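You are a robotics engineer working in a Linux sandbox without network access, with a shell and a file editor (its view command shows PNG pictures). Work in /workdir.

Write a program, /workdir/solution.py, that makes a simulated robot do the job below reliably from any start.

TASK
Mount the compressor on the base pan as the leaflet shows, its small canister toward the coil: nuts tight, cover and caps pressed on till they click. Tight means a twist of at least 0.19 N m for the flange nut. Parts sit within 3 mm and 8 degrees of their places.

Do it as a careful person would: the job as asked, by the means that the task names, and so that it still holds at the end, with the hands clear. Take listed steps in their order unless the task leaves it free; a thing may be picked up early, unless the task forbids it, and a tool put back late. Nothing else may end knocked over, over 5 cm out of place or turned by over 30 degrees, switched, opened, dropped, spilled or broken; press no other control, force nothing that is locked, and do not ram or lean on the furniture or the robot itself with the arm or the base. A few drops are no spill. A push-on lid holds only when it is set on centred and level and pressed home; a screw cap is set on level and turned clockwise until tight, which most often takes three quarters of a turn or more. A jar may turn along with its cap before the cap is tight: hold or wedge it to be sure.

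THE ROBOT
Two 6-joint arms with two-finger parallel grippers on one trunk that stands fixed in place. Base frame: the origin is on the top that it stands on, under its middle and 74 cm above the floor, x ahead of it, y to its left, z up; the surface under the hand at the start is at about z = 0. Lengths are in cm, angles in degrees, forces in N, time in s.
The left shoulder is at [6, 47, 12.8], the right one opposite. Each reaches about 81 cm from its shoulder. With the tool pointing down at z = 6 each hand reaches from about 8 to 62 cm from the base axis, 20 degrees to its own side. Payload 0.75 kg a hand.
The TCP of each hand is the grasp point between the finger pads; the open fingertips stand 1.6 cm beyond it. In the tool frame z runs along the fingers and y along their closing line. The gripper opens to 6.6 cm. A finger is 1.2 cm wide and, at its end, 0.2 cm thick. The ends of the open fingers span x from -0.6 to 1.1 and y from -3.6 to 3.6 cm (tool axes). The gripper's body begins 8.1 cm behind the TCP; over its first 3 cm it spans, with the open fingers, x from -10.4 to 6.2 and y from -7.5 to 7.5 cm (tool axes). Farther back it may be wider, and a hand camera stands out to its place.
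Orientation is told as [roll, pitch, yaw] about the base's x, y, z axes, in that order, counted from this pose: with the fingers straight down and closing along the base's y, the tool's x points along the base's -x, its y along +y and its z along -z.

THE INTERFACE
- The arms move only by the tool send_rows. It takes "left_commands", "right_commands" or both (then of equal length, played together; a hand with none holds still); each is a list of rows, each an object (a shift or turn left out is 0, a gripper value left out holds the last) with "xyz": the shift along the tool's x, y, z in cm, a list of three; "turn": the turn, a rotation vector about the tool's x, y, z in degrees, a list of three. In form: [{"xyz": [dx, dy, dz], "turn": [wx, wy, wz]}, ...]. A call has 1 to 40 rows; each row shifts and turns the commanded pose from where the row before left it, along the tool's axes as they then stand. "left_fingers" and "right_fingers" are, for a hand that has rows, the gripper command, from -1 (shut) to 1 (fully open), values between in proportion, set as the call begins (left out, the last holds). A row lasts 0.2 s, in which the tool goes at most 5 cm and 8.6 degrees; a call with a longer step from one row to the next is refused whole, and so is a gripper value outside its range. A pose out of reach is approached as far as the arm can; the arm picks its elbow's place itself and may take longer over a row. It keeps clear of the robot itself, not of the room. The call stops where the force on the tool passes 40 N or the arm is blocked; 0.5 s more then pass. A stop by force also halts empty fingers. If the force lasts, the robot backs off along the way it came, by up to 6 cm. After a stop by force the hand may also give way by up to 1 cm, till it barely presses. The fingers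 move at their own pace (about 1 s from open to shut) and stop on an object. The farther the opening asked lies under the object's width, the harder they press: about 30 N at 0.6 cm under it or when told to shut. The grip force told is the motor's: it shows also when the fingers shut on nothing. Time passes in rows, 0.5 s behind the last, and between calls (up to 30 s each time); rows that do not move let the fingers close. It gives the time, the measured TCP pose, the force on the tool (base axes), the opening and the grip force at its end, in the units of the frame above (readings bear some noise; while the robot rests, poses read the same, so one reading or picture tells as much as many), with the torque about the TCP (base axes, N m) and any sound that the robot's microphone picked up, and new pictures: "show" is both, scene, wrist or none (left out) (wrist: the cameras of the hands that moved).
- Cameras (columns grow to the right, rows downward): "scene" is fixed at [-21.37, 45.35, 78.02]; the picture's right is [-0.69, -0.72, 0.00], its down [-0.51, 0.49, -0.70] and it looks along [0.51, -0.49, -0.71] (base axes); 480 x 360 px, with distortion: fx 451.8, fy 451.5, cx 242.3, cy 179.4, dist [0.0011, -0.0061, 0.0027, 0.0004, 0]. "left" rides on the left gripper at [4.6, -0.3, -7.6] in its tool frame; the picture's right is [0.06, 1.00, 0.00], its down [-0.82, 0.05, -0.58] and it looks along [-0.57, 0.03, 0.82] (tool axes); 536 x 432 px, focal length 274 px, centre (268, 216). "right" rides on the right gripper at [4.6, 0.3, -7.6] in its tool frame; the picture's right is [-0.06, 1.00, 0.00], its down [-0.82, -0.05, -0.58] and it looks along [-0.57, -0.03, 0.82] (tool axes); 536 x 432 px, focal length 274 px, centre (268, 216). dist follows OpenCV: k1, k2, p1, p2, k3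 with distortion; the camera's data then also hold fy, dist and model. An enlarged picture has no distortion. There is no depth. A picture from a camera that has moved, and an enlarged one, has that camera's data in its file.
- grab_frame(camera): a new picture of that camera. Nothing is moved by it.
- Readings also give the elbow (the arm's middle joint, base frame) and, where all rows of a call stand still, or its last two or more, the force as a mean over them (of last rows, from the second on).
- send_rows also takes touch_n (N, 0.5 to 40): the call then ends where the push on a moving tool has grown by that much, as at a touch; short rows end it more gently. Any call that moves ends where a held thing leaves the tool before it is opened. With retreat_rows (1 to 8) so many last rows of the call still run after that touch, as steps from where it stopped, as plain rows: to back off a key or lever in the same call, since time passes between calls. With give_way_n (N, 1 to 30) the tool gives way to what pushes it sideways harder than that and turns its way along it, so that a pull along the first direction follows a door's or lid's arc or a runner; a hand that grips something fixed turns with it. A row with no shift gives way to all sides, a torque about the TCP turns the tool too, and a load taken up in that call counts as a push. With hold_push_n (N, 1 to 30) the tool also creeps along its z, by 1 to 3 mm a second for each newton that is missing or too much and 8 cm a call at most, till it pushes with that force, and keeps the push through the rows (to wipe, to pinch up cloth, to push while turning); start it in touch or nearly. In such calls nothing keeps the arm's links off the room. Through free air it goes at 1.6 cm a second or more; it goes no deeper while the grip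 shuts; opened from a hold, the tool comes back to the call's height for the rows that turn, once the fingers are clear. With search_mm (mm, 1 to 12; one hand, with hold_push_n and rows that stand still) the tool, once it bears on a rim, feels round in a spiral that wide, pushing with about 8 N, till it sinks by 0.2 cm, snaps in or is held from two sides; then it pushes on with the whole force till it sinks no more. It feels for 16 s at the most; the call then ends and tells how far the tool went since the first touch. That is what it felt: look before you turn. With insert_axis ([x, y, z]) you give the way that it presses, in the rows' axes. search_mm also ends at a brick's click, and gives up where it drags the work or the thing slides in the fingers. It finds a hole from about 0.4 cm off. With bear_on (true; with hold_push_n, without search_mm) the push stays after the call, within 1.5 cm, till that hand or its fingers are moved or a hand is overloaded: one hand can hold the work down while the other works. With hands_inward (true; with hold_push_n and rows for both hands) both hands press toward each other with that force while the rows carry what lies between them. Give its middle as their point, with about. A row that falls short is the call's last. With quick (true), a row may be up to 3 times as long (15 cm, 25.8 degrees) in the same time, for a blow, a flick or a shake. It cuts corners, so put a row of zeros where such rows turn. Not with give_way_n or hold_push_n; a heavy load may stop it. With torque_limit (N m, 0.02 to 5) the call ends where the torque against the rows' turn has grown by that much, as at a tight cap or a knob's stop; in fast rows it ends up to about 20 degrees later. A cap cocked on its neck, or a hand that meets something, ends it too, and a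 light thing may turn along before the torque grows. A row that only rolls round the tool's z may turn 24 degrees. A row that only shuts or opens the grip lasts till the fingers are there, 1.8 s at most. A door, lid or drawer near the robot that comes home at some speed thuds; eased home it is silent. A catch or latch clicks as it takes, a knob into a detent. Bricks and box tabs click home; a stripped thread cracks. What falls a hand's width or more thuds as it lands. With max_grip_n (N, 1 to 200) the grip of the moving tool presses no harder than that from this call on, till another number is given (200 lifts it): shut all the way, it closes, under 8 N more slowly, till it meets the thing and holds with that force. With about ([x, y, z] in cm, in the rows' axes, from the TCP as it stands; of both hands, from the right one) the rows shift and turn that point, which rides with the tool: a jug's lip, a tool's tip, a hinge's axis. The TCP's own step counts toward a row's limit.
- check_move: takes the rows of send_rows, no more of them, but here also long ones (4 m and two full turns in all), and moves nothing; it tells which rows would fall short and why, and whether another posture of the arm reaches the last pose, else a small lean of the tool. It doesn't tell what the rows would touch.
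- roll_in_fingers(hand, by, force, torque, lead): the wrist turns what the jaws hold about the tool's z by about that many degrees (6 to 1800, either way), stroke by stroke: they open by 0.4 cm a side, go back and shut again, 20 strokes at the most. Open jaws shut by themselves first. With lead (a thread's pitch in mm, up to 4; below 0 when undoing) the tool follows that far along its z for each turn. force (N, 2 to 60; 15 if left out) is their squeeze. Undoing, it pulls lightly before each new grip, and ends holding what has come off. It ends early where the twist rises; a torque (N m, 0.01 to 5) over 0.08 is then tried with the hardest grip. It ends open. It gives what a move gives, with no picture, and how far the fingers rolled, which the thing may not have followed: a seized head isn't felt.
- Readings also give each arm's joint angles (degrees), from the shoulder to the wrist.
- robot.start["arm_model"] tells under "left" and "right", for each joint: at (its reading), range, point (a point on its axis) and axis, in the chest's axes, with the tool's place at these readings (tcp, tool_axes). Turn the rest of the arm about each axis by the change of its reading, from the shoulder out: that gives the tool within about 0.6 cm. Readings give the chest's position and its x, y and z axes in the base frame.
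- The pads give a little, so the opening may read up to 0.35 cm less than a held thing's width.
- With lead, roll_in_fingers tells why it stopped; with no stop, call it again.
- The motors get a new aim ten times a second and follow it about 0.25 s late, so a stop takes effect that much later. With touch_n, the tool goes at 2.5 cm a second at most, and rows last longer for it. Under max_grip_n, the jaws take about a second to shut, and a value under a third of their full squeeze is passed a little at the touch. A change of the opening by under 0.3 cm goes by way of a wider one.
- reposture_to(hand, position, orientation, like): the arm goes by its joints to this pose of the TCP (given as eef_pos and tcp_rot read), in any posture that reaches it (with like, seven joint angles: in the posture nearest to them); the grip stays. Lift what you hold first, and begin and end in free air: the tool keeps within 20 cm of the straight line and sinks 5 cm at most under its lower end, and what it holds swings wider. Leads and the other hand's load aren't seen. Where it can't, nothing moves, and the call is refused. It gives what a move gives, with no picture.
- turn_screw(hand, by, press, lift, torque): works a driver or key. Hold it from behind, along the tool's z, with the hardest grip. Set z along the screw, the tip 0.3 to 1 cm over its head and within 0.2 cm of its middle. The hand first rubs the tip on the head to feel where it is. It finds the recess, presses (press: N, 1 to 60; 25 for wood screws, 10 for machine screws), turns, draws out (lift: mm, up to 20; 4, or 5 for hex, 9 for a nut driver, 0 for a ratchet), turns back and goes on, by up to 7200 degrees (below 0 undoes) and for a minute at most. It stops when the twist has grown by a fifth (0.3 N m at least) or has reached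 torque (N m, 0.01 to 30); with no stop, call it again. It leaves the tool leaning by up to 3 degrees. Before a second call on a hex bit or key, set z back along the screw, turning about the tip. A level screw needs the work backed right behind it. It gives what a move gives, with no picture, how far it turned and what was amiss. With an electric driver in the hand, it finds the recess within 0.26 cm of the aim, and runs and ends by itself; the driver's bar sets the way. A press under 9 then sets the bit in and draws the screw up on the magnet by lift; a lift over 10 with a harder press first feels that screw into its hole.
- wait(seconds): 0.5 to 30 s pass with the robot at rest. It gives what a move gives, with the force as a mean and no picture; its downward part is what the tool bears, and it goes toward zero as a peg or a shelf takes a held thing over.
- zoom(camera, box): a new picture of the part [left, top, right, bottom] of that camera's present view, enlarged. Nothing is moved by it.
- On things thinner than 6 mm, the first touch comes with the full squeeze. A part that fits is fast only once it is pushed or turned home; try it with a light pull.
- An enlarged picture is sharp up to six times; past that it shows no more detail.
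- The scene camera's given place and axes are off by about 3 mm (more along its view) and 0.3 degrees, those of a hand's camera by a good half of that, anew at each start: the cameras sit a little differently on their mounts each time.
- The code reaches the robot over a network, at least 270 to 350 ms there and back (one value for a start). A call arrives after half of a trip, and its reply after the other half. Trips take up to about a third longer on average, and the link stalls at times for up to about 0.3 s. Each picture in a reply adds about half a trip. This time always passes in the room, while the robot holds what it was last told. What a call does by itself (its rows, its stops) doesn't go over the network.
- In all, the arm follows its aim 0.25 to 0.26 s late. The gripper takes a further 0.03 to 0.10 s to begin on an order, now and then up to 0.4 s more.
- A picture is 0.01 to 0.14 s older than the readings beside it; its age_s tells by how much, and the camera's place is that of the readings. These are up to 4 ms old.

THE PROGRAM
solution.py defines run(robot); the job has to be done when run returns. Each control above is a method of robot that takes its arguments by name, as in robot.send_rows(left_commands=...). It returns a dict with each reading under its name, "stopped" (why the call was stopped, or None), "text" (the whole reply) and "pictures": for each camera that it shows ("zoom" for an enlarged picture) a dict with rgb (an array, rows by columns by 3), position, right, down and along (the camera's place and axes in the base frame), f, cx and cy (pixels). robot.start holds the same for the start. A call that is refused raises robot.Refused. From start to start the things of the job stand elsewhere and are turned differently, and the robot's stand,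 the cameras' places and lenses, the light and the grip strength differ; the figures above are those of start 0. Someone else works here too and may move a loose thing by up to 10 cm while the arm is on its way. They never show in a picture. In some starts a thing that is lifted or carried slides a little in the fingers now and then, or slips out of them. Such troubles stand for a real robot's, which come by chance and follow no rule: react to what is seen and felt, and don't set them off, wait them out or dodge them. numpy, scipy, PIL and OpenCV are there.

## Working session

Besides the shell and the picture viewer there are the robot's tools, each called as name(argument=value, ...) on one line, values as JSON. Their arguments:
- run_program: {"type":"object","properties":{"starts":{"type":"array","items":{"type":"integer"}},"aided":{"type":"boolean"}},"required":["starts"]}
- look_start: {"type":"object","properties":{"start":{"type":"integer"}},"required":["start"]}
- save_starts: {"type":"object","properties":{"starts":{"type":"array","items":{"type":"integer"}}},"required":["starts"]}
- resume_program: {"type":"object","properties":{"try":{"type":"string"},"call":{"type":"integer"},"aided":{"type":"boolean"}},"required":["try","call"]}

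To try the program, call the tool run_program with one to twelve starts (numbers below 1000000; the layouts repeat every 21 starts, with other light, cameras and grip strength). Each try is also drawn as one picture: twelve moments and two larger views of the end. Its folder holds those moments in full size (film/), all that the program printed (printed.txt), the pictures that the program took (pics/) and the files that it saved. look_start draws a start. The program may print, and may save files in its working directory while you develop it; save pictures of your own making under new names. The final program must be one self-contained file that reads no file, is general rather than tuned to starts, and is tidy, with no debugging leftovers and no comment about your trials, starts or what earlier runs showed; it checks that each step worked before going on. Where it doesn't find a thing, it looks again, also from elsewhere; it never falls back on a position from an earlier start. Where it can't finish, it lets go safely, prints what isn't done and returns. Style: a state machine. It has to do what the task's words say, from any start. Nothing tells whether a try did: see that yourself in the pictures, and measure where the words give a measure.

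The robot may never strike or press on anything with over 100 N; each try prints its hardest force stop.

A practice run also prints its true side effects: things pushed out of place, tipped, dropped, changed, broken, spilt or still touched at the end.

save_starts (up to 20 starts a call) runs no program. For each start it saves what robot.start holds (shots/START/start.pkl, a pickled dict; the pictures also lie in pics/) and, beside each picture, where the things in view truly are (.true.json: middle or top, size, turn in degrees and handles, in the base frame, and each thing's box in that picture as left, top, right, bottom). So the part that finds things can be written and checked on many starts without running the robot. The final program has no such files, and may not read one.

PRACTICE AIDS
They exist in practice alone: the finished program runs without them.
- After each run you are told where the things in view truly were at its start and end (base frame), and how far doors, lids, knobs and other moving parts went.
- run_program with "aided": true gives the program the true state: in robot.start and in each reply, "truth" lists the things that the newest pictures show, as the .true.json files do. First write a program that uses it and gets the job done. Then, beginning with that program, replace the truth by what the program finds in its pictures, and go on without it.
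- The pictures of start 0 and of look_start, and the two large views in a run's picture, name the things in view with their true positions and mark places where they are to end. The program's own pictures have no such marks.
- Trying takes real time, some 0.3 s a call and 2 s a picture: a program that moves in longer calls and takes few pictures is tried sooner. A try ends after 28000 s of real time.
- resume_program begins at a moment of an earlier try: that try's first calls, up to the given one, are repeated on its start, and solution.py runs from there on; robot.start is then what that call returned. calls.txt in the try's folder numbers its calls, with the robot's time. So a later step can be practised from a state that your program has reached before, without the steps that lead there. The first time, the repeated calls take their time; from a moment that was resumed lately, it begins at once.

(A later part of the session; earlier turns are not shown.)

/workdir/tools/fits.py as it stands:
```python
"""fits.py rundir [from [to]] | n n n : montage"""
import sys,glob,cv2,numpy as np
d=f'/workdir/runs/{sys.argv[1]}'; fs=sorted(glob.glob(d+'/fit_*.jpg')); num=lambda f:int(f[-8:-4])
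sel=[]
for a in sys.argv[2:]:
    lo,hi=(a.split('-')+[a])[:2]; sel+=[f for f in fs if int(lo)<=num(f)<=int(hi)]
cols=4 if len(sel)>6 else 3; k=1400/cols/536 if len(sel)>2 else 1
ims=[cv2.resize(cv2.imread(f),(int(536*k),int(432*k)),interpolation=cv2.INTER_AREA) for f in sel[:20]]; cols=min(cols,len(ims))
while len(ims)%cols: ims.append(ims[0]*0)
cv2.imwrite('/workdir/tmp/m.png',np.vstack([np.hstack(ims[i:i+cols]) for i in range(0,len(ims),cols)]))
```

run_program(starts=[92,93,94,95,96,97,98,102,104,105,107,109], aided=false)

```text
start 92: the program ran to its end; ended at 2646 s after 1198 calls; force stops 0; side effects: none; picture: runs/063_start92/film.png
truly, at the start (base frame, cm): compressor middle [29.0, 24.8, 6.4], turned -174.0 degrees; rubber grommet middle [14.2, -3.3, 0.8], turned -7.0 degrees; rubber grommet middle [13.6, -29.0, 0.8], turned 123.0 degrees; rubber grommet middle [9.4, -18.3, 0.8], turned -144.0 degrees; overload protector middle [18.1, 41.0, 0.7], turned 86.0 degrees; flange nut middle [30.8, -20.0, 0.5], turned -156.0 degrees; flange nut middle [17.3, -17.1, 0.5], turned 56.0 degrees; terminal cover middle [11.5, 13.4, 1.2], turned -146.0 degrees; red pipe cap middle [36.8, 38.2, 0.8], turned -4.0 degrees; blue pipe cap middle [31.7, 43.0, 0.8], turned 107.0 degrees; base pan middle [31.0, 0.0, 3.9], turned -90.0 degrees; leaflet middle [61.0, -10.7, 13.3], turned -81.0 degrees; nut driver middle [33.0, -39.0, 9.3], turned -90.0 degrees
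truly, at the end (base frame, cm): compressor middle [26.9, -0.1, 8.7], turned -88.0 degrees; rubber grommet middle [21.5, -0.2, 1.5], turned -24.0 degrees; flange nut middle [21.6, -0.2, 3.1], turned 13.0 degrees; flange nut middle [30.4, -5.0, 3.1], turned -18.0 degrees; flange nut middle [30.1, 5.1, 3.1], turned 34.0 degrees; terminal cover middle [26.8, -0.1, 12.7], turned 93.0 degrees; red pipe cap middle [29.3, 0.0, 14.7], turned -32.0 degrees; blue pipe cap middle [32.1, 0.1, 14.7], turned -166.0 degrees; nut driver middle [33.0, -39.0, 9.3], turned -90.0 degrees

start 93: the program ran to its end; ended at 2881 s after 1254 calls; force stops 0; side effects: none; picture: runs/063_start93/film.png
truly, at the start (base frame, cm): compressor middle [8.6, 21.7, 6.4], turned 130.0 degrees; rubber grommet middle [45.1, 22.7, 0.8], turned -85.0 degrees; rubber grommet middle [16.3, -31.8, 0.8], turned -61.0 degrees; rubber grommet middle [29.4, -14.0, 0.8], turned 12.0 degrees; overload protector middle [30.0, 31.3, 0.7], turned 32.0 degrees; terminal cover middle [38.2, 58.8, 1.2], turned 25.0 degrees; red pipe cap middle [43.1, 35.2, 0.8], turned -32.0 degrees; blue pipe cap middle [20.5, 38.1, 0.8], turned 169.0 degrees; nut driver middle [33.0, -29.0, 9.3], turned -90.0 degrees; base pan middle [31.0, 10.0, 3.9], turned -90.0 degrees
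truly, at the end (base frame, cm): compressor middle [28.1, 9.9, 8.7], turned -84.0 degrees; rubber grommet middle [31.0, 15.1, 1.5], turned 55.0 degrees; rubber grommet middle [22.8, 9.3, 1.5], turned 96.0 degrees; flange nut middle [31.0, 15.2, 3.1], turned 48.0 degrees; flange nut middle [22.8, 9.3, 3.1], turned -87.0 degrees; terminal cover middle [28.0, 9.9, 12.7], turned -84.0 degrees; red pipe cap middle [30.5, 10.1, 14.7], turned 123.0 degrees; blue pipe cap middle [33.3, 10.4, 14.7], turned -139.0 degrees; nut driver middle [33.0, -29.0, 9.3], turned -90.0 degrees

start 94: the program ran to its end; ended at 3225 s after 1455 calls; force stops 1, the hardest at 40 N; side effects: none; picture: runs/063_start94/film.png
truly, at the start (base frame, cm): compressor middle [9.6, 14.8, 6.4], turned 168.0 degrees; rubber grommet middle [32.1, -26.7, 0.8], turned 4.0 degrees; rubber grommet middle [12.3, -10.4, 0.8], turned -104.0 degrees; rubber grommet middle [12.2, -15.2, 0.8], turned 53.0 degrees; overload protector middle [38.3, 27.2, 0.7], turned -121.0 degrees; flange nut middle [18.2, -25.4, 0.5], turned -159.0 degrees; flange nut middle [47.0, -40.4, 0.5], turned -137.0 degrees; flange nut middle [18.0, -0.7, 0.5], turned -120.0 degrees; terminal cover middle [34.6, 18.3, 1.2], turned -3.0 degrees; red pipe cap middle [32.5, 34.3, 0.8], turned 142.0 degrees; blue pipe cap middle [25.3, 16.6, 0.8], turned -70.0 degrees; base pan middle [31.0, -5.0, 3.9], turned -90.0 degrees; leaflet middle [56.0, -2.1, 13.3], turned -90.0 degrees; nut driver middle [33.0, -44.0, 9.3], turned -90.0 degrees
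truly, at the end (base frame, cm): compressor middle [27.7, -5.3, 8.7], turned -88.0 degrees; rubber grommet middle [30.9, -0.1, 1.5], turned 170.0 degrees; rubber grommet middle [22.4, -5.6, 1.5], turned 152.0 degrees; flange nut middle [31.4, -10.1, 3.1], turned 109.0 degrees; flange nut middle [22.4, -5.6, 3.1], turned 22.0 degrees; flange nut middle [30.8, -0.1, 3.1], turned 112.0 degrees; terminal cover middle [27.6, -5.3, 12.7], turned 92.0 degrees; red pipe cap middle [30.2, -5.2, 14.7], turned 130.0 degrees; blue pipe cap middle [32.9, -5.1, 14.7], turned -101.0 degrees; nut driver middle [33.0, -44.0, 9.3], turned -90.0 degrees
76 grommet, insert: the part does not go onto its seat
244 compressor, align: the arm was stopped on its way
274 compressor, insert: the part does not go down
312 compressor, insert: the part does not go onto its seat
385 compressor, insert: the part does not go onto its seat
411 compressor, insert: the part does not go down
438 compressor, insert: the part does not go down
497 compressor, insert: the part does not go onto its seat
1298 terminal cover, grasp: the fingers did not get round the part

start 95: the program ran to its end; ended at 2927 s after 1327 calls; force stops 0; side effects: none; picture: runs/063_start95/film.png
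truly, at the start (base frame, cm): compressor middle [29.9, 13.6, 6.4], turned 112.0 degrees; rubber grommet middle [14.3, -9.4, 0.8], turned -143.0 degrees; rubber grommet middle [30.2, -29.4, 0.8], turned -147.0 degrees; rubber grommet middle [30.9, -38.3, 0.8], turned -31.0 degrees; overload protector middle [16.1, 23.2, 0.7], turned 154.0 degrees; flange nut middle [47.8, -17.9, 0.5], turned 38.0 degrees; flange nut middle [7.5, -15.0, 0.5], turned 111.0 degrees; flange nut middle [43.4, -26.2, 0.5], turned -90.0 degrees; terminal cover middle [37.0, 29.3, 1.2], turned -136.0 degrees; red pipe cap middle [16.9, 17.4, 0.8], turned 75.0 degrees; blue pipe cap middle [48.0, 12.4, 0.8], turned -69.0 degrees; base pan middle [31.0, -10.0, 3.9], turned -90.0 degrees; leaflet middle [63.4, -21.4, 13.3], turned -87.0 degrees; nut driver middle [33.0, -49.0, 9.3], turned -90.0 degrees
truly, at the end (base frame, cm): compressor middle [28.2, -10.3, 8.7], turned -90.0 degrees; rubber grommet middle [22.8, -10.3, 1.5], turned -7.0 degrees; rubber grommet middle [31.5, -15.3, 1.5], turned 93.0 degrees; rubber grommet middle [31.5, -5.2, 1.5], turned 133.0 degrees; flange nut middle [31.5, -15.3, 3.1], turned -4.0 degrees; flange nut middle [31.5, -5.3, 3.1], turned -177.0 degrees; flange nut middle [22.8, -10.3, 3.1], turned 142.0 degrees; terminal cover middle [28.0, -10.3, 12.7], turned 91.0 degrees; red pipe cap middle [30.6, -10.3, 14.7], turned 148.0 degrees; blue pipe cap middle [33.3, -10.3, 14.7], turned 5.0 degrees; nut driver middle [33.0, -49.0, 9.3], turned -90.0 degrees
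234 compressor, insert: the part does not go onto its seat
263 compressor, insert: the part does not go down
290 compressor, insert: the part does not go onto its seat
350 compressor, insert: the part does not go onto its seat

start 96: the program ran to its end; ended at 2645 s after 1253 calls; force stops 0; side effects: none; picture: runs/063_start96/film.png
truly, at the start (base frame, cm): compressor middle [22.2, 20.0, 6.4], turned 8.0 degrees; rubber grommet middle [46.6, 4.1, 0.8], turned -33.0 degrees; rubber grommet middle [32.5, -21.5, 0.8], turned -76.0 degrees; rubber grommet middle [53.4, -33.4, 0.8], turned 140.0 degrees; overload protector middle [34.1, 30.5, 0.7], turned 9.0 degrees; flange nut middle [14.8, 4.7, 0.5], turned 65.0 degrees; flange nut middle [38.2, -25.6, 0.5], turned -65.0 degrees; terminal cover middle [50.0, 13.2, 1.2], turned -145.0 degrees; red pipe cap middle [33.4, 11.9, 0.8], turned -118.0 degrees; blue pipe cap middle [42.5, 43.0, 0.8], turned -15.0 degrees; base pan middle [31.0, -5.0, 3.9], turned -90.0 degrees; leaflet middle [65.8, -7.6, 13.3], turned -90.0 degrees; nut driver middle [33.0, -44.0, 9.3], turned -90.0 degrees
truly, at the end (base frame, cm): compressor middle [27.5, -5.2, 8.7], turned -87.0 degrees; rubber grommet middle [22.2, -5.6, 1.5], turned -12.0 degrees; rubber grommet middle [30.7, -0.1, 1.5], turned 159.0 degrees; flange nut middle [30.6, -0.1, 3.1], turned -148.0 degrees; flange nut middle [22.2, -5.6, 3.1], turned 142.0 degrees; terminal cover middle [27.4, -5.2, 12.7], turned -87.0 degrees; red pipe cap middle [29.9, -5.1, 14.7], turned -98.0 degrees; blue pipe cap middle [32.7, -5.0, 14.7], turned -116.0 degrees; nut driver middle [33.0, -44.0, 9.3], turned -90.0 degrees

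start 97: the program ran to its end; ended at 2841 s after 1273 calls; force stops 0; side effects: none; picture: runs/063_start97/film.png
truly, at the start (base frame, cm): compressor middle [28.6, 26.6, 6.4], turned 28.0 degrees; rubber grommet middle [15.3, -15.2, 0.8], turned 157.0 degrees; rubber grommet middle [16.6, -36.2, 0.8], turned 105.0 degrees; rubber grommet middle [13.8, -10.5, 0.8], turned -170.0 degrees; overload protector middle [46.8, 27.6, 0.7], turned -65.0 degrees; flange nut middle [36.8, -20.8, 0.5], turned 138.0 degrees; flange nut middle [28.5, -33.6, 0.5], turned -35.0 degrees; flange nut middle [46.2, -10.4, 0.5], turned -67.0 degrees; terminal cover middle [47.6, 43.5, 1.2], turned 28.0 degrees; red pipe cap middle [50.4, 29.4, 0.8], turned -33.0 degrees; blue pipe cap middle [31.4, 46.2, 0.8], turned 156.0 degrees; base pan middle [31.0, 0.0, 3.9], turned -90.0 degrees; leaflet middle [62.6, 0.5, 13.3], turned -81.0 degrees; nut driver middle [33.0, -39.0, 9.3], turned -90.0 degrees
truly, at the end (base frame, cm): compressor middle [27.9, 0.3, 8.7], turned -85.0 degrees; rubber grommet middle [22.5, -0.1, 1.5], turned -71.0 degrees; rubber grommet middle [31.6, -4.4, 1.5], turned -130.0 degrees; rubber grommet middle [30.8, 5.6, 1.5], turned -46.0 degrees; flange nut middle [30.7, 5.6, 3.1], turned 158.0 degrees; flange nut middle [31.6, -4.4, 3.1], turned 169.0 degrees; flange nut middle [22.5, -0.1, 3.1], turned -177.0 degrees; terminal cover middle [27.7, 0.3, 12.7], turned -85.0 degrees; red pipe cap middle [30.3, 0.5, 14.7], turned -59.0 degrees; blue pipe cap middle [33.0, 0.7, 14.7], turned 87.0 degrees; nut driver middle [33.0, -39.0, 9.3], turned -90.0 degrees

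start 98: the program ran to its end; ended at 3876 s after 1706 calls; force stops 0; side effects: none; picture: runs/063_start98/film.png
truly, at the start (base frame, cm): compressor middle [9.8, 21.0, 6.4], turned -91.0 degrees; rubber grommet middle [20.4, -26.2, 0.8], turned -25.0 degrees; rubber grommet middle [5.7, -21.9, 0.8], turned -53.0 degrees; rubber grommet middle [-3.0, -14.7, 0.8], turned 147.0 degrees; overload protector middle [21.1, 29.6, 0.7], turned -106.0 degrees; flange nut middle [35.6, 3.2, 0.5], turned 177.0 degrees; flange nut middle [36.7, -14.8, 0.5], turned 61.0 degrees; flange nut middle [27.3, -23.1, 0.5], turned -159.0 degrees; terminal cover middle [22.4, 13.0, 1.2], turned 117.0 degrees; red pipe cap middle [38.5, 20.6, 0.8], turned 135.0 degrees; blue pipe cap middle [19.3, 25.4, 0.8], turned -19.0 degrees; base pan middle [21.0, -5.0, 3.9], turned -90.0 degrees; leaflet middle [51.3, -4.9, 13.3], turned -90.0 degrees; nut driver middle [23.1, -44.0, 9.3], turned -78.0 degrees
truly, at the end (base frame, cm): compressor middle [18.1, -5.6, 8.7], turned -87.0 degrees; rubber grommet middle [21.2, -0.4, 1.5], turned 158.0 degrees; rubber grommet middle [12.8, -5.8, 1.5], turned -90.0 degrees; flange nut middle [12.8, -5.8, 3.1], turned -21.0 degrees; flange nut middle [21.2, -0.3, 3.1], turned -7.0 degrees; terminal cover middle [18.0, -5.6, 12.7], turned 93.0 degrees; red pipe cap middle [20.5, -5.5, 14.7], turned 128.0 degrees; blue pipe cap middle [23.3, -5.3, 14.7], turned -31.0 degrees; nut driver middle [23.1, -44.0, 9.3], turned -78.0 degrees
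267 compressor, insert: the part does not go onto its seat
292 compressor, insert: the part does not go down
321 compressor, insert: the part does not go onto its seat
384 compressor, insert: the part does not go down
735 flange nut, check: the part is not on its seat
763 flange nut, align: the part does not show in the fingers
781 flange nut, insert: the nut has come down beside the middle of its stud
799 flange nut, insert: the nut has come down beside the middle of its stud
828 flange nut, approach: the part is not where it was seen
1573 terminal cover, press: the part does not click

start 102: the program ran to its end; ended at 2659 s after 1208 calls; force stops 0; side effects: none; picture: runs/063_start102/film.png
truly, at the start (base frame, cm): compressor middle [29.5, 12.6, 6.4], turned 108.0 degrees; rubber grommet middle [30.8, -26.6, 0.8], turned -84.0 degrees; rubber grommet middle [28.4, -47.6, 0.8], turned 97.0 degrees; overload protector middle [30.1, 30.7, 0.7], turned 82.0 degrees; flange nut middle [45.8, -23.0, 0.5], turned 106.0 degrees; flange nut middle [5.5, -25.1, 0.5], turned 11.0 degrees; flange nut middle [44.5, -40.8, 0.5], turned -166.0 degrees; terminal cover middle [10.7, 13.1, 1.2], turned 103.0 degrees; red pipe cap middle [40.9, 22.0, 0.8], turned 11.0 degrees; blue pipe cap middle [9.6, -8.4, 0.8], turned 111.0 degrees; base pan middle [31.0, -10.0, 3.9], turned -90.0 degrees; nut driver middle [33.0, -49.0, 9.3], turned -90.0 degrees; leaflet middle [64.6, -6.8, 13.3], turned -93.0 degrees
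truly, at the end (base frame, cm): compressor middle [28.0, -10.9, 8.7], turned -88.0 degrees; rubber grommet middle [22.7, -10.9, 1.5], turned 6.0 degrees; rubber grommet middle [31.4, -15.8, 1.5], turned 172.0 degrees; flange nut middle [31.3, -5.7, 3.1], turned -127.0 degrees; flange nut middle [22.7, -10.9, 3.1], turned 145.0 degrees; flange nut middle [31.4, -15.8, 3.1], turned 165.0 degrees; terminal cover middle [27.8, -10.9, 12.7], turned -89.0 degrees; red pipe cap middle [30.4, -10.8, 14.7], turned -156.0 degrees; blue pipe cap middle [33.1, -10.7, 14.7], turned 111.0 degrees; nut driver middle [33.0, -49.0, 9.3], turned -90.0 degrees; base pan middle [30.5, -10.8, 3.9], turned -89.0 degrees
264 flange nut, grasp: the part is not under the hand
281 flange nut, approach: the part is not where it was seen

start 104: the program ran to its end; ended at 3202 s after 1502 calls; force stops 0; side effects: none; picture: runs/063_start104/film.png
truly, at the start (base frame, cm): compressor middle [7.3, 19.5, 6.4], turned -138.0 degrees; rubber grommet middle [28.7, -15.0, 0.8], turned 166.0 degrees; rubber grommet middle [9.5, -19.2, 0.8], turned -93.0 degrees; rubber grommet middle [46.6, -37.7, 0.8], turned 93.0 degrees; overload protector middle [52.5, 22.3, 0.7], turned 46.0 degrees; flange nut middle [18.2, -25.4, 0.5], turned -160.0 degrees; terminal cover middle [26.6, 42.7, 1.2], turned 167.0 degrees; red pipe cap middle [48.4, 23.8, 0.8], turned -179.0 degrees; blue pipe cap middle [28.6, 32.3, 0.8], turned 3.0 degrees; base pan middle [31.0, 0.0, 3.9], turned -90.0 degrees; leaflet middle [56.2, -10.3, 13.3], turned -98.0 degrees; nut driver middle [33.0, -39.0, 9.3], turned -90.0 degrees
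truly, at the end (base frame, cm): compressor middle [26.9, -0.3, 8.7], turned -89.0 degrees; rubber grommet middle [30.2, 4.9, 1.5], turned 26.0 degrees; rubber grommet middle [21.5, -0.3, 1.5], turned 152.0 degrees; flange nut middle [30.2, 4.9, 3.1], turned -122.0 degrees; flange nut middle [21.6, -0.3, 3.1], turned -176.0 degrees; terminal cover middle [26.8, -0.3, 12.7], turned -89.0 degrees; red pipe cap middle [29.3, -0.3, 14.7], turned 151.0 degrees; blue pipe cap middle [32.1, -0.2, 14.7], turned -27.0 degrees; nut driver middle [33.0, -39.0, 9.3], turned -90.0 degrees
246 compressor, insert: the part does not go onto its seat
720 flange nut, grasp: the part is not under the hand
737 flange nut, approach: the part is not where it was seen

start 105: the program ran to its end; ended at 2684 s after 1293 calls; force stops 0; side effects: none; picture: runs/063_start105/film.png
truly, at the start (base frame, cm): compressor middle [38.5, 27.6, 6.4], turned 153.0 degrees; rubber grommet middle [27.0, -42.8, 0.8], turned 110.0 degrees; rubber grommet middle [17.5, -2.9, 0.8], turned -34.0 degrees; rubber grommet middle [18.1, -37.2, 0.8], turned -156.0 degrees; overload protector middle [5.7, 9.2, 0.7], turned -12.0 degrees; flange nut middle [31.7, -24.2, 0.5], turned -59.0 degrees; flange nut middle [47.3, -3.5, 0.5], turned -6.0 degrees; flange nut middle [45.1, -10.4, 0.5], turned -61.0 degrees; terminal cover middle [16.1, 5.2, 1.2], turned 95.0 degrees; red pipe cap middle [22.9, 19.3, 0.8], turned -128.0 degrees; blue pipe cap middle [23.7, 32.9, 0.8], turned 119.0 degrees; base pan middle [31.0, 0.0, 3.9], turned -90.0 degrees; leaflet middle [63.0, -9.6, 13.3], turned -82.0 degrees; nut driver middle [33.0, -39.0, 9.3], turned -90.0 degrees
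truly, at the end (base frame, cm): compressor middle [27.5, 0.4, 8.7], turned -85.0 degrees; rubber grommet middle [30.4, 5.8, 1.5], turned -29.0 degrees; rubber grommet middle [22.2, -0.1, 1.5], turned -2.0 degrees; flange nut middle [30.4, 5.7, 3.1], turned 172.0 degrees; flange nut middle [31.3, -4.3, 3.1], turned -19.0 degrees; flange nut middle [22.2, 0.0, 3.1], turned -178.0 degrees; terminal cover middle [27.4, 0.4, 12.7], turned -86.0 degrees; red pipe cap middle [29.9, 0.6, 14.7], turned -148.0 degrees; blue pipe cap middle [32.7, 0.8, 14.7], turned -103.0 degrees; nut driver middle [33.0, -39.0, 9.3], turned -90.0 degrees
1219 blue cap, insert: the part does not go onto its seat

start 107: the program ran to its end; ended at 2861 s after 1263 calls; force stops 1, the hardest at 40 N; side effects: none; picture: runs/063_start107/film.png
truly, at the start (base frame, cm): compressor middle [36.4, 20.9, 6.4], turned 74.0 degrees; rubber grommet middle [42.0, -32.3, 0.8], turned 38.0 degrees; rubber grommet middle [11.6, -25.7, 0.8], turned -96.0 degrees; overload protector middle [19.4, 25.2, 0.7], turned 57.0 degrees; flange nut middle [29.2, -23.2, 0.5], turned 132.0 degrees; flange nut middle [45.4, -19.3, 0.5], turned -62.0 degrees; flange nut middle [11.9, -30.7, 0.5], turned 172.0 degrees; terminal cover middle [47.4, 36.0, 1.2], turned 101.0 degrees; red pipe cap middle [24.6, 33.2, 0.8], turned 116.0 degrees; blue pipe cap middle [28.6, 31.7, 0.8], turned 125.0 degrees; base pan middle [31.0, -5.0, 3.9], turned -90.0 degrees; leaflet middle [60.9, 4.0, 13.3], turned -97.0 degrees; nut driver middle [33.0, -44.0, 9.3], turned -90.0 degrees
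truly, at the end (base frame, cm): compressor middle [27.5, -4.2, 8.7], turned -88.0 degrees; rubber grommet middle [30.7, 0.9, 1.5], turned -141.0 degrees; rubber grommet middle [31.1, -9.1, 1.5], turned -1.0 degrees; rubber grommet middle [22.2, -4.5, 1.5], turned 5.0 degrees; flange nut middle [30.7, 0.9, 3.1], turned 178.0 degrees; flange nut middle [31.1, -9.1, 3.1], turned -75.0 degrees; flange nut middle [22.2, -4.5, 3.1], turned -98.0 degrees; terminal cover middle [27.4, -4.2, 12.7], turned 91.0 degrees; red pipe cap middle [29.9, -4.2, 14.7], turned 12.0 degrees; blue pipe cap middle [32.7, -4.1, 14.7], turned -28.0 degrees; nut driver middle [33.0, -44.0, 9.3], turned -90.0 degrees
106 grommet, approach: the part is not where it was seen
260 compressor, carry: the arm was stopped on its way

start 109: the program ran to its end; ended at 3076 s after 1435 calls; force stops 0; side effects: none; picture: runs/063_start109/film.png
truly, at the start (base frame, cm): compressor middle [36.2, 26.4, 6.4], turned 84.0 degrees; rubber grommet middle [21.3, 11.4, 0.8], turned -49.0 degrees; rubber grommet middle [11.3, -17.4, 0.8], turned -27.0 degrees; overload protector middle [19.3, 36.5, 0.7], turned -118.0 degrees; flange nut middle [37.6, -26.4, 0.5], turned 165.0 degrees; flange nut middle [38.5, -30.9, 0.5], turned 0.0 degrees; terminal cover middle [33.0, 44.4, 1.2], turned 51.0 degrees; red pipe cap middle [9.8, 5.3, 0.8], turned 11.0 degrees; blue pipe cap middle [23.1, 17.3, 0.8], turned 155.0 degrees; base pan middle [26.0, -5.0, 3.9], turned -90.0 degrees; leaflet middle [53.6, -9.3, 13.3], turned -92.0 degrees
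truly, at the end (base frame, cm): compressor middle [21.7, -5.0, 8.7], turned -88.0 degrees; rubber grommet middle [25.3, -9.9, 1.5], turned -94.0 degrees; rubber grommet middle [16.3, -5.1, 1.5], turned -25.0 degrees; flange nut middle [25.0, 0.1, 3.1], turned 55.0 degrees; flange nut middle [16.4, -5.1, 3.1], turned 36.0 degrees; terminal cover middle [21.6, -5.0, 12.7], turned -88.0 degrees; red pipe cap middle [24.1, -4.9, 14.7], turned -169.0 degrees; nut driver middle [28.0, -44.0, 9.3], turned -90.0 degrees
235 compressor, insert: the part does not go onto its seat
261 compressor, insert: the part does not go down
280 compressor, insert: the part does not go onto its seat
```

```bash
cd /workdir; for r in 94 95 98 109; do echo == $r; W=150 tools/lgu 063_start$r 0 560 | awk '/STATE align compressor/{f=1} /STATE choose flange|approach flange/{f=0} f' | grep "fit\|PRINT\|STATE check" | grep -v "at\[5" | head -32; done
```

```text
== 94
[238] fit base pan q0.62 s1.03 at[30.82 -5.04 -0.46] yaw-0.6 tilt0.5 
[240] fit landmark q0.49 s1.29 at[31.33 -3.78 -0.79] yaw1.9 tilt5.9 
[243] fit landmark q0.00 s0.00 at[30.85 -4.98 0.15] yaw-0.4 tilt0.0 
[244] PRINT compressor, align: the arm was stopped on its way
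[248] fit compressor q0.48 s3.13 at[26.88 -6.12 5.25] yaw21.2 tilt2.5 
[251] fit base pan q0.73 s1.05 at[30.55 -5.01 0.2 ] yaw-0.0 tilt0.2 
[253] fit landmark q0.68 s1.39 at[30.92 -4.67 0.06] yaw0.1 tilt0.4 
[255] fit compressor q0.49 s3.26 at[30.53 -3.29 5.06] yaw-0.6 tilt2.5 
[258] fit landmark q0.67 s1.26 at[30.88 -4.76 0.11] yaw0.1 tilt0.3 
[260] fit compressor q0.61 s3.22 at[30.52 -3.35 5.38] yaw-0.2 tilt0.5 
[274] PRINT compressor, insert: the part does not go down
[278] fit compressor q0.46 s3.23 at[28.23 -5.18 5.9 ] yaw-1.1 tilt2.1 
[281] fit base pan q0.68 s1.01 at[30.55 -5.08 0.01] yaw0.3 tilt0.2 
[283] fit landmark q0.53 s2.97 at[30.9 -4.73 0.17] yaw1.6 tilt1.8 
[285] fit compressor q0.66 s3.27 at[26.75 -6.57 4.31] yaw-0.3 tilt0.6 
[288] fit landmark q0.46 s2.79 at[31. -3.87 -0.55] yaw-0.2 tilt2.4 
[290] fit compressor q0.73 s3.30 at[26.6 -6.17 2.98] yaw1.4 tilt1.1 
[293] fit landmark q0.49 s2.13 at[31.21 -3.75 -0.9 ] yaw0.6 tilt1.0 
[295] fit compressor q0.73 s3.30 at[26.54 -6.25 3.02] yaw0.8 tilt0.9 
[312] PRINT compressor, insert: the part does not go onto its seat
[316] fit compressor q0.72 s3.24 at[28.7 -4.66 7.11] yaw-0.4 tilt1.8 
[362] fit base pan q0.77 s1.00 at[30.98 -5.03 0.02] yaw0.8 tilt0.5 
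[364] fit landmark q0.66 s3.34 at[30.92 -4.8 0.3 ] yaw1.8 tilt0.5 
[366] fit compressor q0.75 s3.10 at[25.93 -4.49 3.81] yaw1.1 tilt1.8 
[369] fit landmark q0.63 s3.34 at[30.91 -4.74 0.26] yaw1.8 tilt0.5 
[371] fit compressor q0.76 s3.11 at[25.39 -4.54 3.95] yaw1.4 tilt1.2 
[374] fit landmark q0.65 s3.28 at[30.91 -4.72 0.24] yaw1.8 tilt0.5 
[376] fit compressor q0.77 s3.11 at[25.41 -4.55 3.97] yaw1.9 tilt0.6 
[385] PRINT compressor, insert: the part does not go onto its seat
[389] fit compressor q0.83 s3.14 at[28.64 -4.72 6.57] yaw1.0 tilt1.7 
[392] fit base pan q0.70 s1.15 at[31.03 -4.94 -0.01] yaw0.4 tilt0.4 
[394] fit landmark q0.62 s3.10 at[30.95 -4.67 0.16] yaw1.3 tilt0.7 
== 95
[216] fit base pan q0.81 s1.36 at[31. -10.11 -0.42] yaw0.1 tilt0.5 
[218] fit landmark q0.76 s1.58 at[31.07 -9.5 0.24] yaw0.2 tilt0.4 
[220] fit compressor q0.83 s3.08 at[26.39 -10.28 4.84] yaw0.7 tilt0.7 
[223] fit landmark q0.76 s1.58 at[31.04 -9.54 0.19] yaw0.2 tilt0.2 
[225] fit compressor q0.85 s3.08 at[26.28 -10.33 5.14] yaw0.0 tilt0.3 
[234] PRINT compressor, insert: the part does not go onto its seat
[238] fit compressor q0.83 s3.08 at[29.26 -9.45 6.06] yaw-0.7 tilt1.3 
[241] fit base pan q0.79 s1.48 at[30.9 -9.99 0.06] yaw-0.5 tilt0.3 
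[243] fit landmark q0.82 s1.58 at[31.02 -9.52 0.21] yaw-0.4 tilt0.5 
[245] fit compressor q0.86 s3.10 at[26.37 -9.65 4.79] yaw0.5 tilt0.5 
[248] fit landmark q0.71 s1.58 at[31.02 -9.54 0.21] yaw-0.4 tilt0.4 
[250] fit compressor q0.85 s3.10 at[26.4 -9.67 4.76] yaw-0.5 tilt0.2 
[263] PRINT compressor, insert: the part does not go down
[267] fit compressor q0.87 s3.13 at[29.04 -9.48 5.21] yaw-0.5 tilt1.3 
[270] fit base pan q0.75 s1.11 at[30.99 -9.86 0.08] yaw-0.7 tilt0.4 
[272] fit landmark q0.81 s1.61 at[31.03 -9.39 0.29] yaw-0.6 tilt0.6 
[274] fit compressor q0.87 s3.15 at[26.15 -12.09 4.52] yaw0.2 tilt0.9 
[277] fit landmark q0.79 s1.58 at[31.04 -9.41 0.27] yaw-0.6 tilt0.4 
[279] fit compressor q0.87 s3.15 at[26.22 -12.14 4.69] yaw-0.8 tilt0.6 
[290] PRINT compressor, insert: the part does not go onto its seat
[294] fit compressor q0.88 s3.16 at[29.17 -9.5 6.09] yaw-1.2 tilt1.0 
[298] fit compressor q0.80 s3.16 at[45.43 -52.89 0.82] yaw-119.7 tilt0.6 
[308] fit compressor q0.82 s3.90 at[45.87 -52.65 0.04] yaw-119.7 tilt0.2 
[312] fit compressor q0.78 s3.84 at[45.84 -52.66 -0.03] yaw-119.8 tilt0.1 
[325] fit compressor q0.69 s3.42 at[45.87 -52.53 -0.03] yaw-119.5 tilt0.4 
[328] fit compressor q0.69 s3.43 at[45.85 -52.48 2.51] yaw-119.5 tilt0.5 
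[332] fit base pan q0.61 s1.46 at[30.87 -9.51 0.75] yaw-0.1 tilt0.3 
[334] fit landmark q0.74 s3.35 at[30.88 -9.72 0.48] yaw0.2 tilt0.4 
[336] fit compressor q0.66 s3.42 at[26.66 -7.36 3.95] yaw-0.8 tilt1.8 
[339] fit landmark q0.79 s3.35 at[30.86 -9.7 0.5 ] yaw0.1 tilt0.5 
[341] fit compressor q0.67 s3.42 at[26.6 -7.25 4.24] yaw0.3 tilt0.4 
[350] PRINT compressor, insert: the part does not go onto its seat
== 98
[232] fit base pan q0.67 s1.52 at[20.25 -5.69 -0.69] yaw0.3 tilt0.8 
[234] fit landmark q0.52 s3.37 at[20.61 -5.59 0.37] yaw-0.3 tilt0.7 
[237] fit landmark q0.48 s2.57 at[21.37 -5.84 0.04] yaw-2.6 tilt1.5 
[240] fit landmark q0.80 s1.47 at[20.37 -5.61 0.88] yaw-0.5 tilt2.3 
[242] fit compressor q0.76 s3.27 at[15.62 -3.1 6.64] yaw-30.2 tilt0.5 
[245] fit landmark q0.43 s3.05 at[20.43 -5.56 -0.37] yaw-0.1 tilt1.7 
[248] fit landmark q0.62 s2.18 at[20.57 -5.57 -0. ] yaw0.3 tilt0.1 
[250] fit compressor q0.74 s3.27 at[15.59 -3.41 8.38] yaw29.2 tilt2.2 
[253] fit landmark q0.75 s1.96 at[20.26 -5.58 0.62] yaw-0.4 tilt3.0 
[255] fit compressor q0.78 s3.27 at[15.67 -3.42 8.16] yaw0.4 tilt0.2 
[258] fit landmark q0.61 s1.95 at[20.33 -5.59 0.16] yaw0.1 tilt0.1 
[260] fit compressor q0.78 s3.28 at[16. -3.34 8.18] yaw-0.2 tilt2.8 
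[267] PRINT compressor, insert: the part does not go onto its seat
[271] fit compressor q0.75 s3.28 at[18.35 -5.56 6.85] yaw0.6 tilt1.0 
[274] fit base pan q0.66 s1.64 at[20.41 -5.56 0.75] yaw0.2 tilt1.9 
[276] fit landmark q0.42 s3.29 at[21.04 -6.05 0.25] yaw-0.5 tilt1.7 
[278] fit compressor q0.76 s3.27 at[15.63 -3.12 4.82] yaw0.1 tilt0.4 
[292] PRINT compressor, insert: the part does not go down
[296] fit compressor q0.71 s3.28 at[18.4 -5.65 5.79] yaw0.6 tilt2.0 
[299] fit base pan q0.62 s1.71 at[20.34 -5.39 0.54] yaw0.4 tilt0.2 
[301] fit landmark q0.68 s3.24 at[20.26 -5.52 0.48] yaw0.3 tilt3.0 
[303] fit compressor q0.70 s3.28 at[15.65 -3.14 4.35] yaw-0.6 tilt0.5 
[306] fit landmark q0.65 s3.29 at[20.33 -5.52 0.52] yaw0.4 tilt1.7 
[308] fit compressor q0.70 s3.28 at[16.11 -3.16 4.62] yaw1.3 tilt2.7 
[311] fit landmark q0.63 s3.32 at[20.39 -5.58 0.43] yaw0.4 tilt0.3 
[313] fit compressor q0.74 s3.29 at[15.75 -3.21 4.67] yaw0.1 tilt0.4 
[321] PRINT compressor, insert: the part does not go onto its seat
[325] fit compressor q0.77 s3.28 at[18.54 -5.97 6.7 ] yaw0.6 tilt1.5 
[330] fit compressor q0.76 s3.28 at[45.49 49.94 1.06] yaw0.1 tilt1.2 
[341] fit compressor q0.79 s4.00 at[45.95 50.03 0.15] yaw0.5 tilt0.6 
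[345] fit compressor q0.68 s3.92 at[45.84 50.05 -0.01] yaw0.5 tilt0.4 
[357] fit compressor q0.66 s3.16 at[45.83 49.98 -0.05] yaw0.3 tilt0.6 
== 109
[223] fit base pan q0.73 s1.02 at[26.05 -4.4 -0.44] yaw0.2 tilt0.7 
[225] fit landmark q0.51 s3.16 at[25.81 -4.53 0.15] yaw-3.8 tilt0.7 
[227] fit compressor q0.68 s3.23 at[21.49 -7.38 5.29] yaw-0.0 tilt0.5 
[235] PRINT compressor, insert: the part does not go onto its seat
[239] fit compressor q0.73 s3.20 at[24.03 -4.81 6.28] yaw-0.4 tilt1.4 
[242] fit base pan q0.68 s1.05 at[26.01 -4.59 0.19] yaw0.2 tilt0.0 
[244] fit landmark q0.55 s3.07 at[26.15 -4.6 0.13] yaw0.1 tilt0.7 
[246] fit compressor q0.70 s3.18 at[21.59 -7.11 4.28] yaw-0.1 tilt0.7 
[261] PRINT compressor, insert: the part does not go down
[265] fit compressor q0.73 s3.20 at[24.14 -4.66 5.47] yaw-0.5 tilt0.3 
[268] fit base pan q0.66 s1.07 at[25.9 -4.86 0.51] yaw-0.4 tilt0.1 
[270] fit landmark q0.84 s3.34 at[26.05 -4.7 0.63] yaw-0.3 tilt0.1 
[272] fit compressor q0.70 s3.19 at[21.67 -6.99 4.79] yaw0.1 tilt0.8 
[280] PRINT compressor, insert: the part does not go onto its seat
[284] fit compressor q0.71 s3.21 at[24.15 -4.9 6.46] yaw-0.3 tilt0.1 
[289] fit compressor q0.76 s3.21 at[49.95 51.97 1.34] yaw-120.4 tilt0.5 
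[321] fit compressor q0.78 s3.52 at[49.91 52.04 1.9 ] yaw-120.2 tilt0.7 
[325] fit base pan q0.67 s1.56 at[26.08 -4.8 0.76] yaw-0.4 tilt0.1 
[327] fit landmark q0.90 s3.29 at[26.02 -4.68 0.69] yaw-0.5 tilt0.1 
[329] fit compressor q0.79 s3.52 at[20.92 -1.74 4.48] yaw-1.2 tilt1.2 
[332] fit landmark q0.84 s3.29 at[26.02 -4.7 0.68] yaw-0.5 tilt0.1 
[334] fit compressor q0.76 s3.52 at[21.38 -1.72 5.06] yaw-0.1 tilt0.6 
[348] STATE check compressor left w6.57
[350] fit compressor q0.79 s3.82 at[23.97 -4.53 2.41] yaw0.2 tilt0.1 
```

View /workdir/runs/063_start109/film.png

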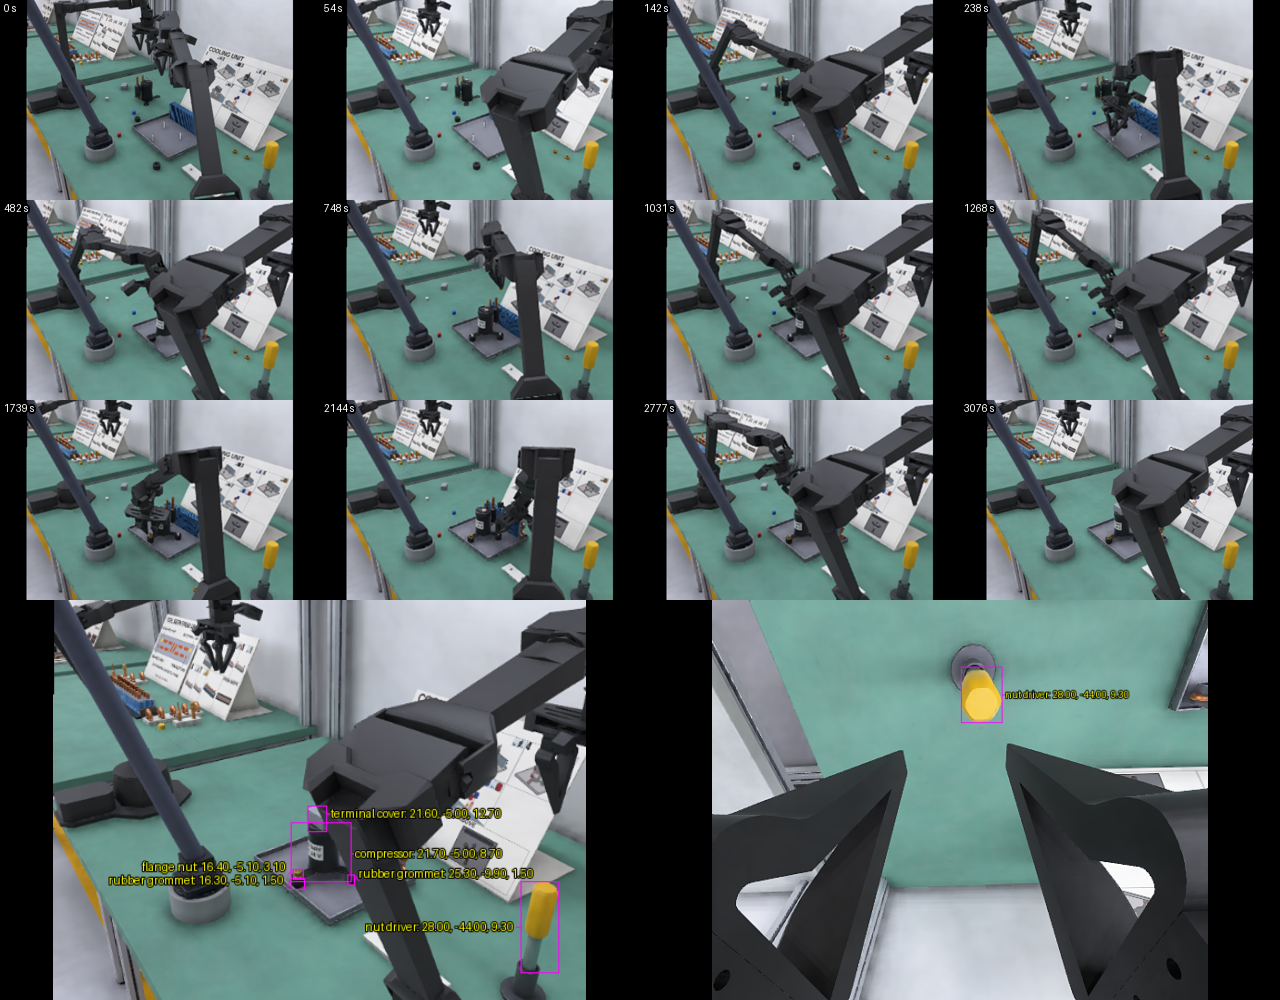

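```bash
cd /workdir && for r in runs/063_*; do echo -n "$r snaps $(grep -c snap $r/log.txt) pops $(grep -c '\bpop\b' $r/log.txt) thud $(grep -c thud $r/log.txt); "; done; echo; python3 tools/fits.py 063_start95 216-220 241-245; W=150 tools/lgu 063_start95 0 216 | grep "landmark\|base pan"; for r in 92 93 96 97 102 104 105 107; do echo == $r; W=150 tools/lgu 063_start$r 0 560 | awk '/STATE align compressor/{f=1} /STATE choose flange|approach flange/{f=0} f' | grep "fit [bl]\|PRINT" | head -8; done
```

```text
runs/063_start102 snaps 3 pops 0 thud 0; runs/063_start104 snaps 3 pops 0 thud 0; runs/063_start105 snaps 3 pops 0 thud 0; runs/063_start107 snaps 3 pops 0 thud 0; runs/063_start109 snaps 3 pops 0 thud 0; runs/063_start92 snaps 3 pops 0 thud 0; runs/063_start93 snaps 3 pops 0 thud 0; runs/063_start94 snaps 3 pops 0 thud 0; runs/063_start95 snaps 3 pops 0 thud 0; runs/063_start96 snaps 3 pops 0 thud 0; runs/063_start97 snaps 3 pops 0 thud 0; runs/063_start98 snaps 3 pops 0 thud 0; 
[6] fit landmark q0.99 s4.00 at[27.81 45.58 30.05] yaw179.9 tilt179.5 
[24] fit landmark q1.00 s4.00 at[27.95 -46.15 29.57] yaw179.8 tilt179.6 
[66] fit landmark q0.97 s4.00 at[30.91 -9.69 0.33] yaw0.2 tilt0.0 
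[114] fit landmark q0.91 s4.00 at[30.94 -9.81 0.16] yaw0.3 tilt0.1 
[163] fit landmark q0.97 s4.00 at[30.77 -9.74 0.17] yaw0.2 tilt0.1 
[216] fit base pan q0.81 s1.36 at[31. -10.11 -0.42] yaw0.1 tilt0.5 
== 92
[217] fit base pan q0.61 s1.21 at[30.97 -0.27 -0.38] yaw0.4 tilt0.4 
[219] fit landmark q0.50 s3.08 at[30.85 0.18 -0.14] yaw-1.6 tilt3.0 
[222] fit landmark q0.75 s2.00 at[31.18 0.23 0.2 ] yaw0.6 tilt0.2 
[227] fit landmark q0.65 s3.34 at[31.07 0.23 0.59] yaw-0.0 tilt1.0 
[232] fit landmark q0.69 s2.98 at[31. 0.21 0.57] yaw0.3 tilt0.4 
[237] fit landmark q0.75 s3.22 at[31.01 0.24 0.41] yaw0.3 tilt0.2 
== 93
[227] fit base pan q0.65 s1.73 at[31. 10.63 0.31] yaw0.4 tilt0.2 
[229] fit landmark q0.88 s3.29 at[31.13 10.54 0.24] yaw0.6 tilt0.1 
== 96
[233] fit base pan q0.74 s1.15 at[30.52 -6.07 -0.54] yaw-0.7 tilt0.6 
[235] fit landmark q0.60 s1.70 at[30.96 -5.74 -0.64] yaw-0.4 tilt3.5 
[240] fit landmark q0.80 s3.31 at[30.96 -5.53 1.04] yaw-0.3 tilt0.6 
[245] fit landmark q0.78 s3.43 at[30.92 -5.46 0.84] yaw-0.3 tilt0.3 
== 97
[221] fit base pan q0.76 s0.97 at[30.89 0.63 -0.33] yaw-0.1 tilt0.5 
[223] fit landmark q0.75 s3.16 at[30.86 0.37 0.23] yaw-0.2 tilt0.0 
== 102
[222] fit base pan q0.84 s1.41 at[30.42 -11.1 0.23] yaw0.1 tilt0.1 
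[224] fit landmark q0.78 s1.58 at[30.63 -11.11 0.23] yaw-0.1 tilt0.1 
[229] fit landmark q0.74 s1.58 at[30.64 -11.1 0.23] yaw-0.1 tilt0.1 
== 104
[224] fit base pan q0.67 s1.26 at[30.69 0.07 -0.32] yaw-0.5 tilt0.6 
[226] fit landmark q0.45 s3.08 at[30.52 -0.45 -0.16] yaw1.7 tilt3.6 
[229] fit landmark q0.60 s1.55 at[30.71 -0.5 0.19] yaw-0.3 tilt0.2 
[234] fit landmark q0.51 s3.18 at[31.38 -0.45 0.01] yaw2.5 tilt1.0 
[246] PRINT compressor, insert: the part does not go onto its seat
[253] fit base pan q0.69 s1.38 at[30.76 -0.58 0.61] yaw-0.6 tilt0.2 
[255] fit landmark q0.77 s3.35 at[30.73 -0.56 0.52] yaw-0.6 tilt0.3 
== 105
[229] fit base pan q0.69 s0.91 at[30.87 1.79 -1.34] yaw0.5 tilt1.8 
[231] fit landmark q0.74 s3.04 at[31.33 1.82 0.25] yaw0.4 tilt0.2 
== 107
[267] fit base pan q0.60 s0.96 at[30.26 -4.92 -0.64] yaw-1.1 tilt0.6 
[269] fit landmark q0.70 s3.10 at[30.2 -4.5 0.2] yaw-0.5 tilt0.0 
```

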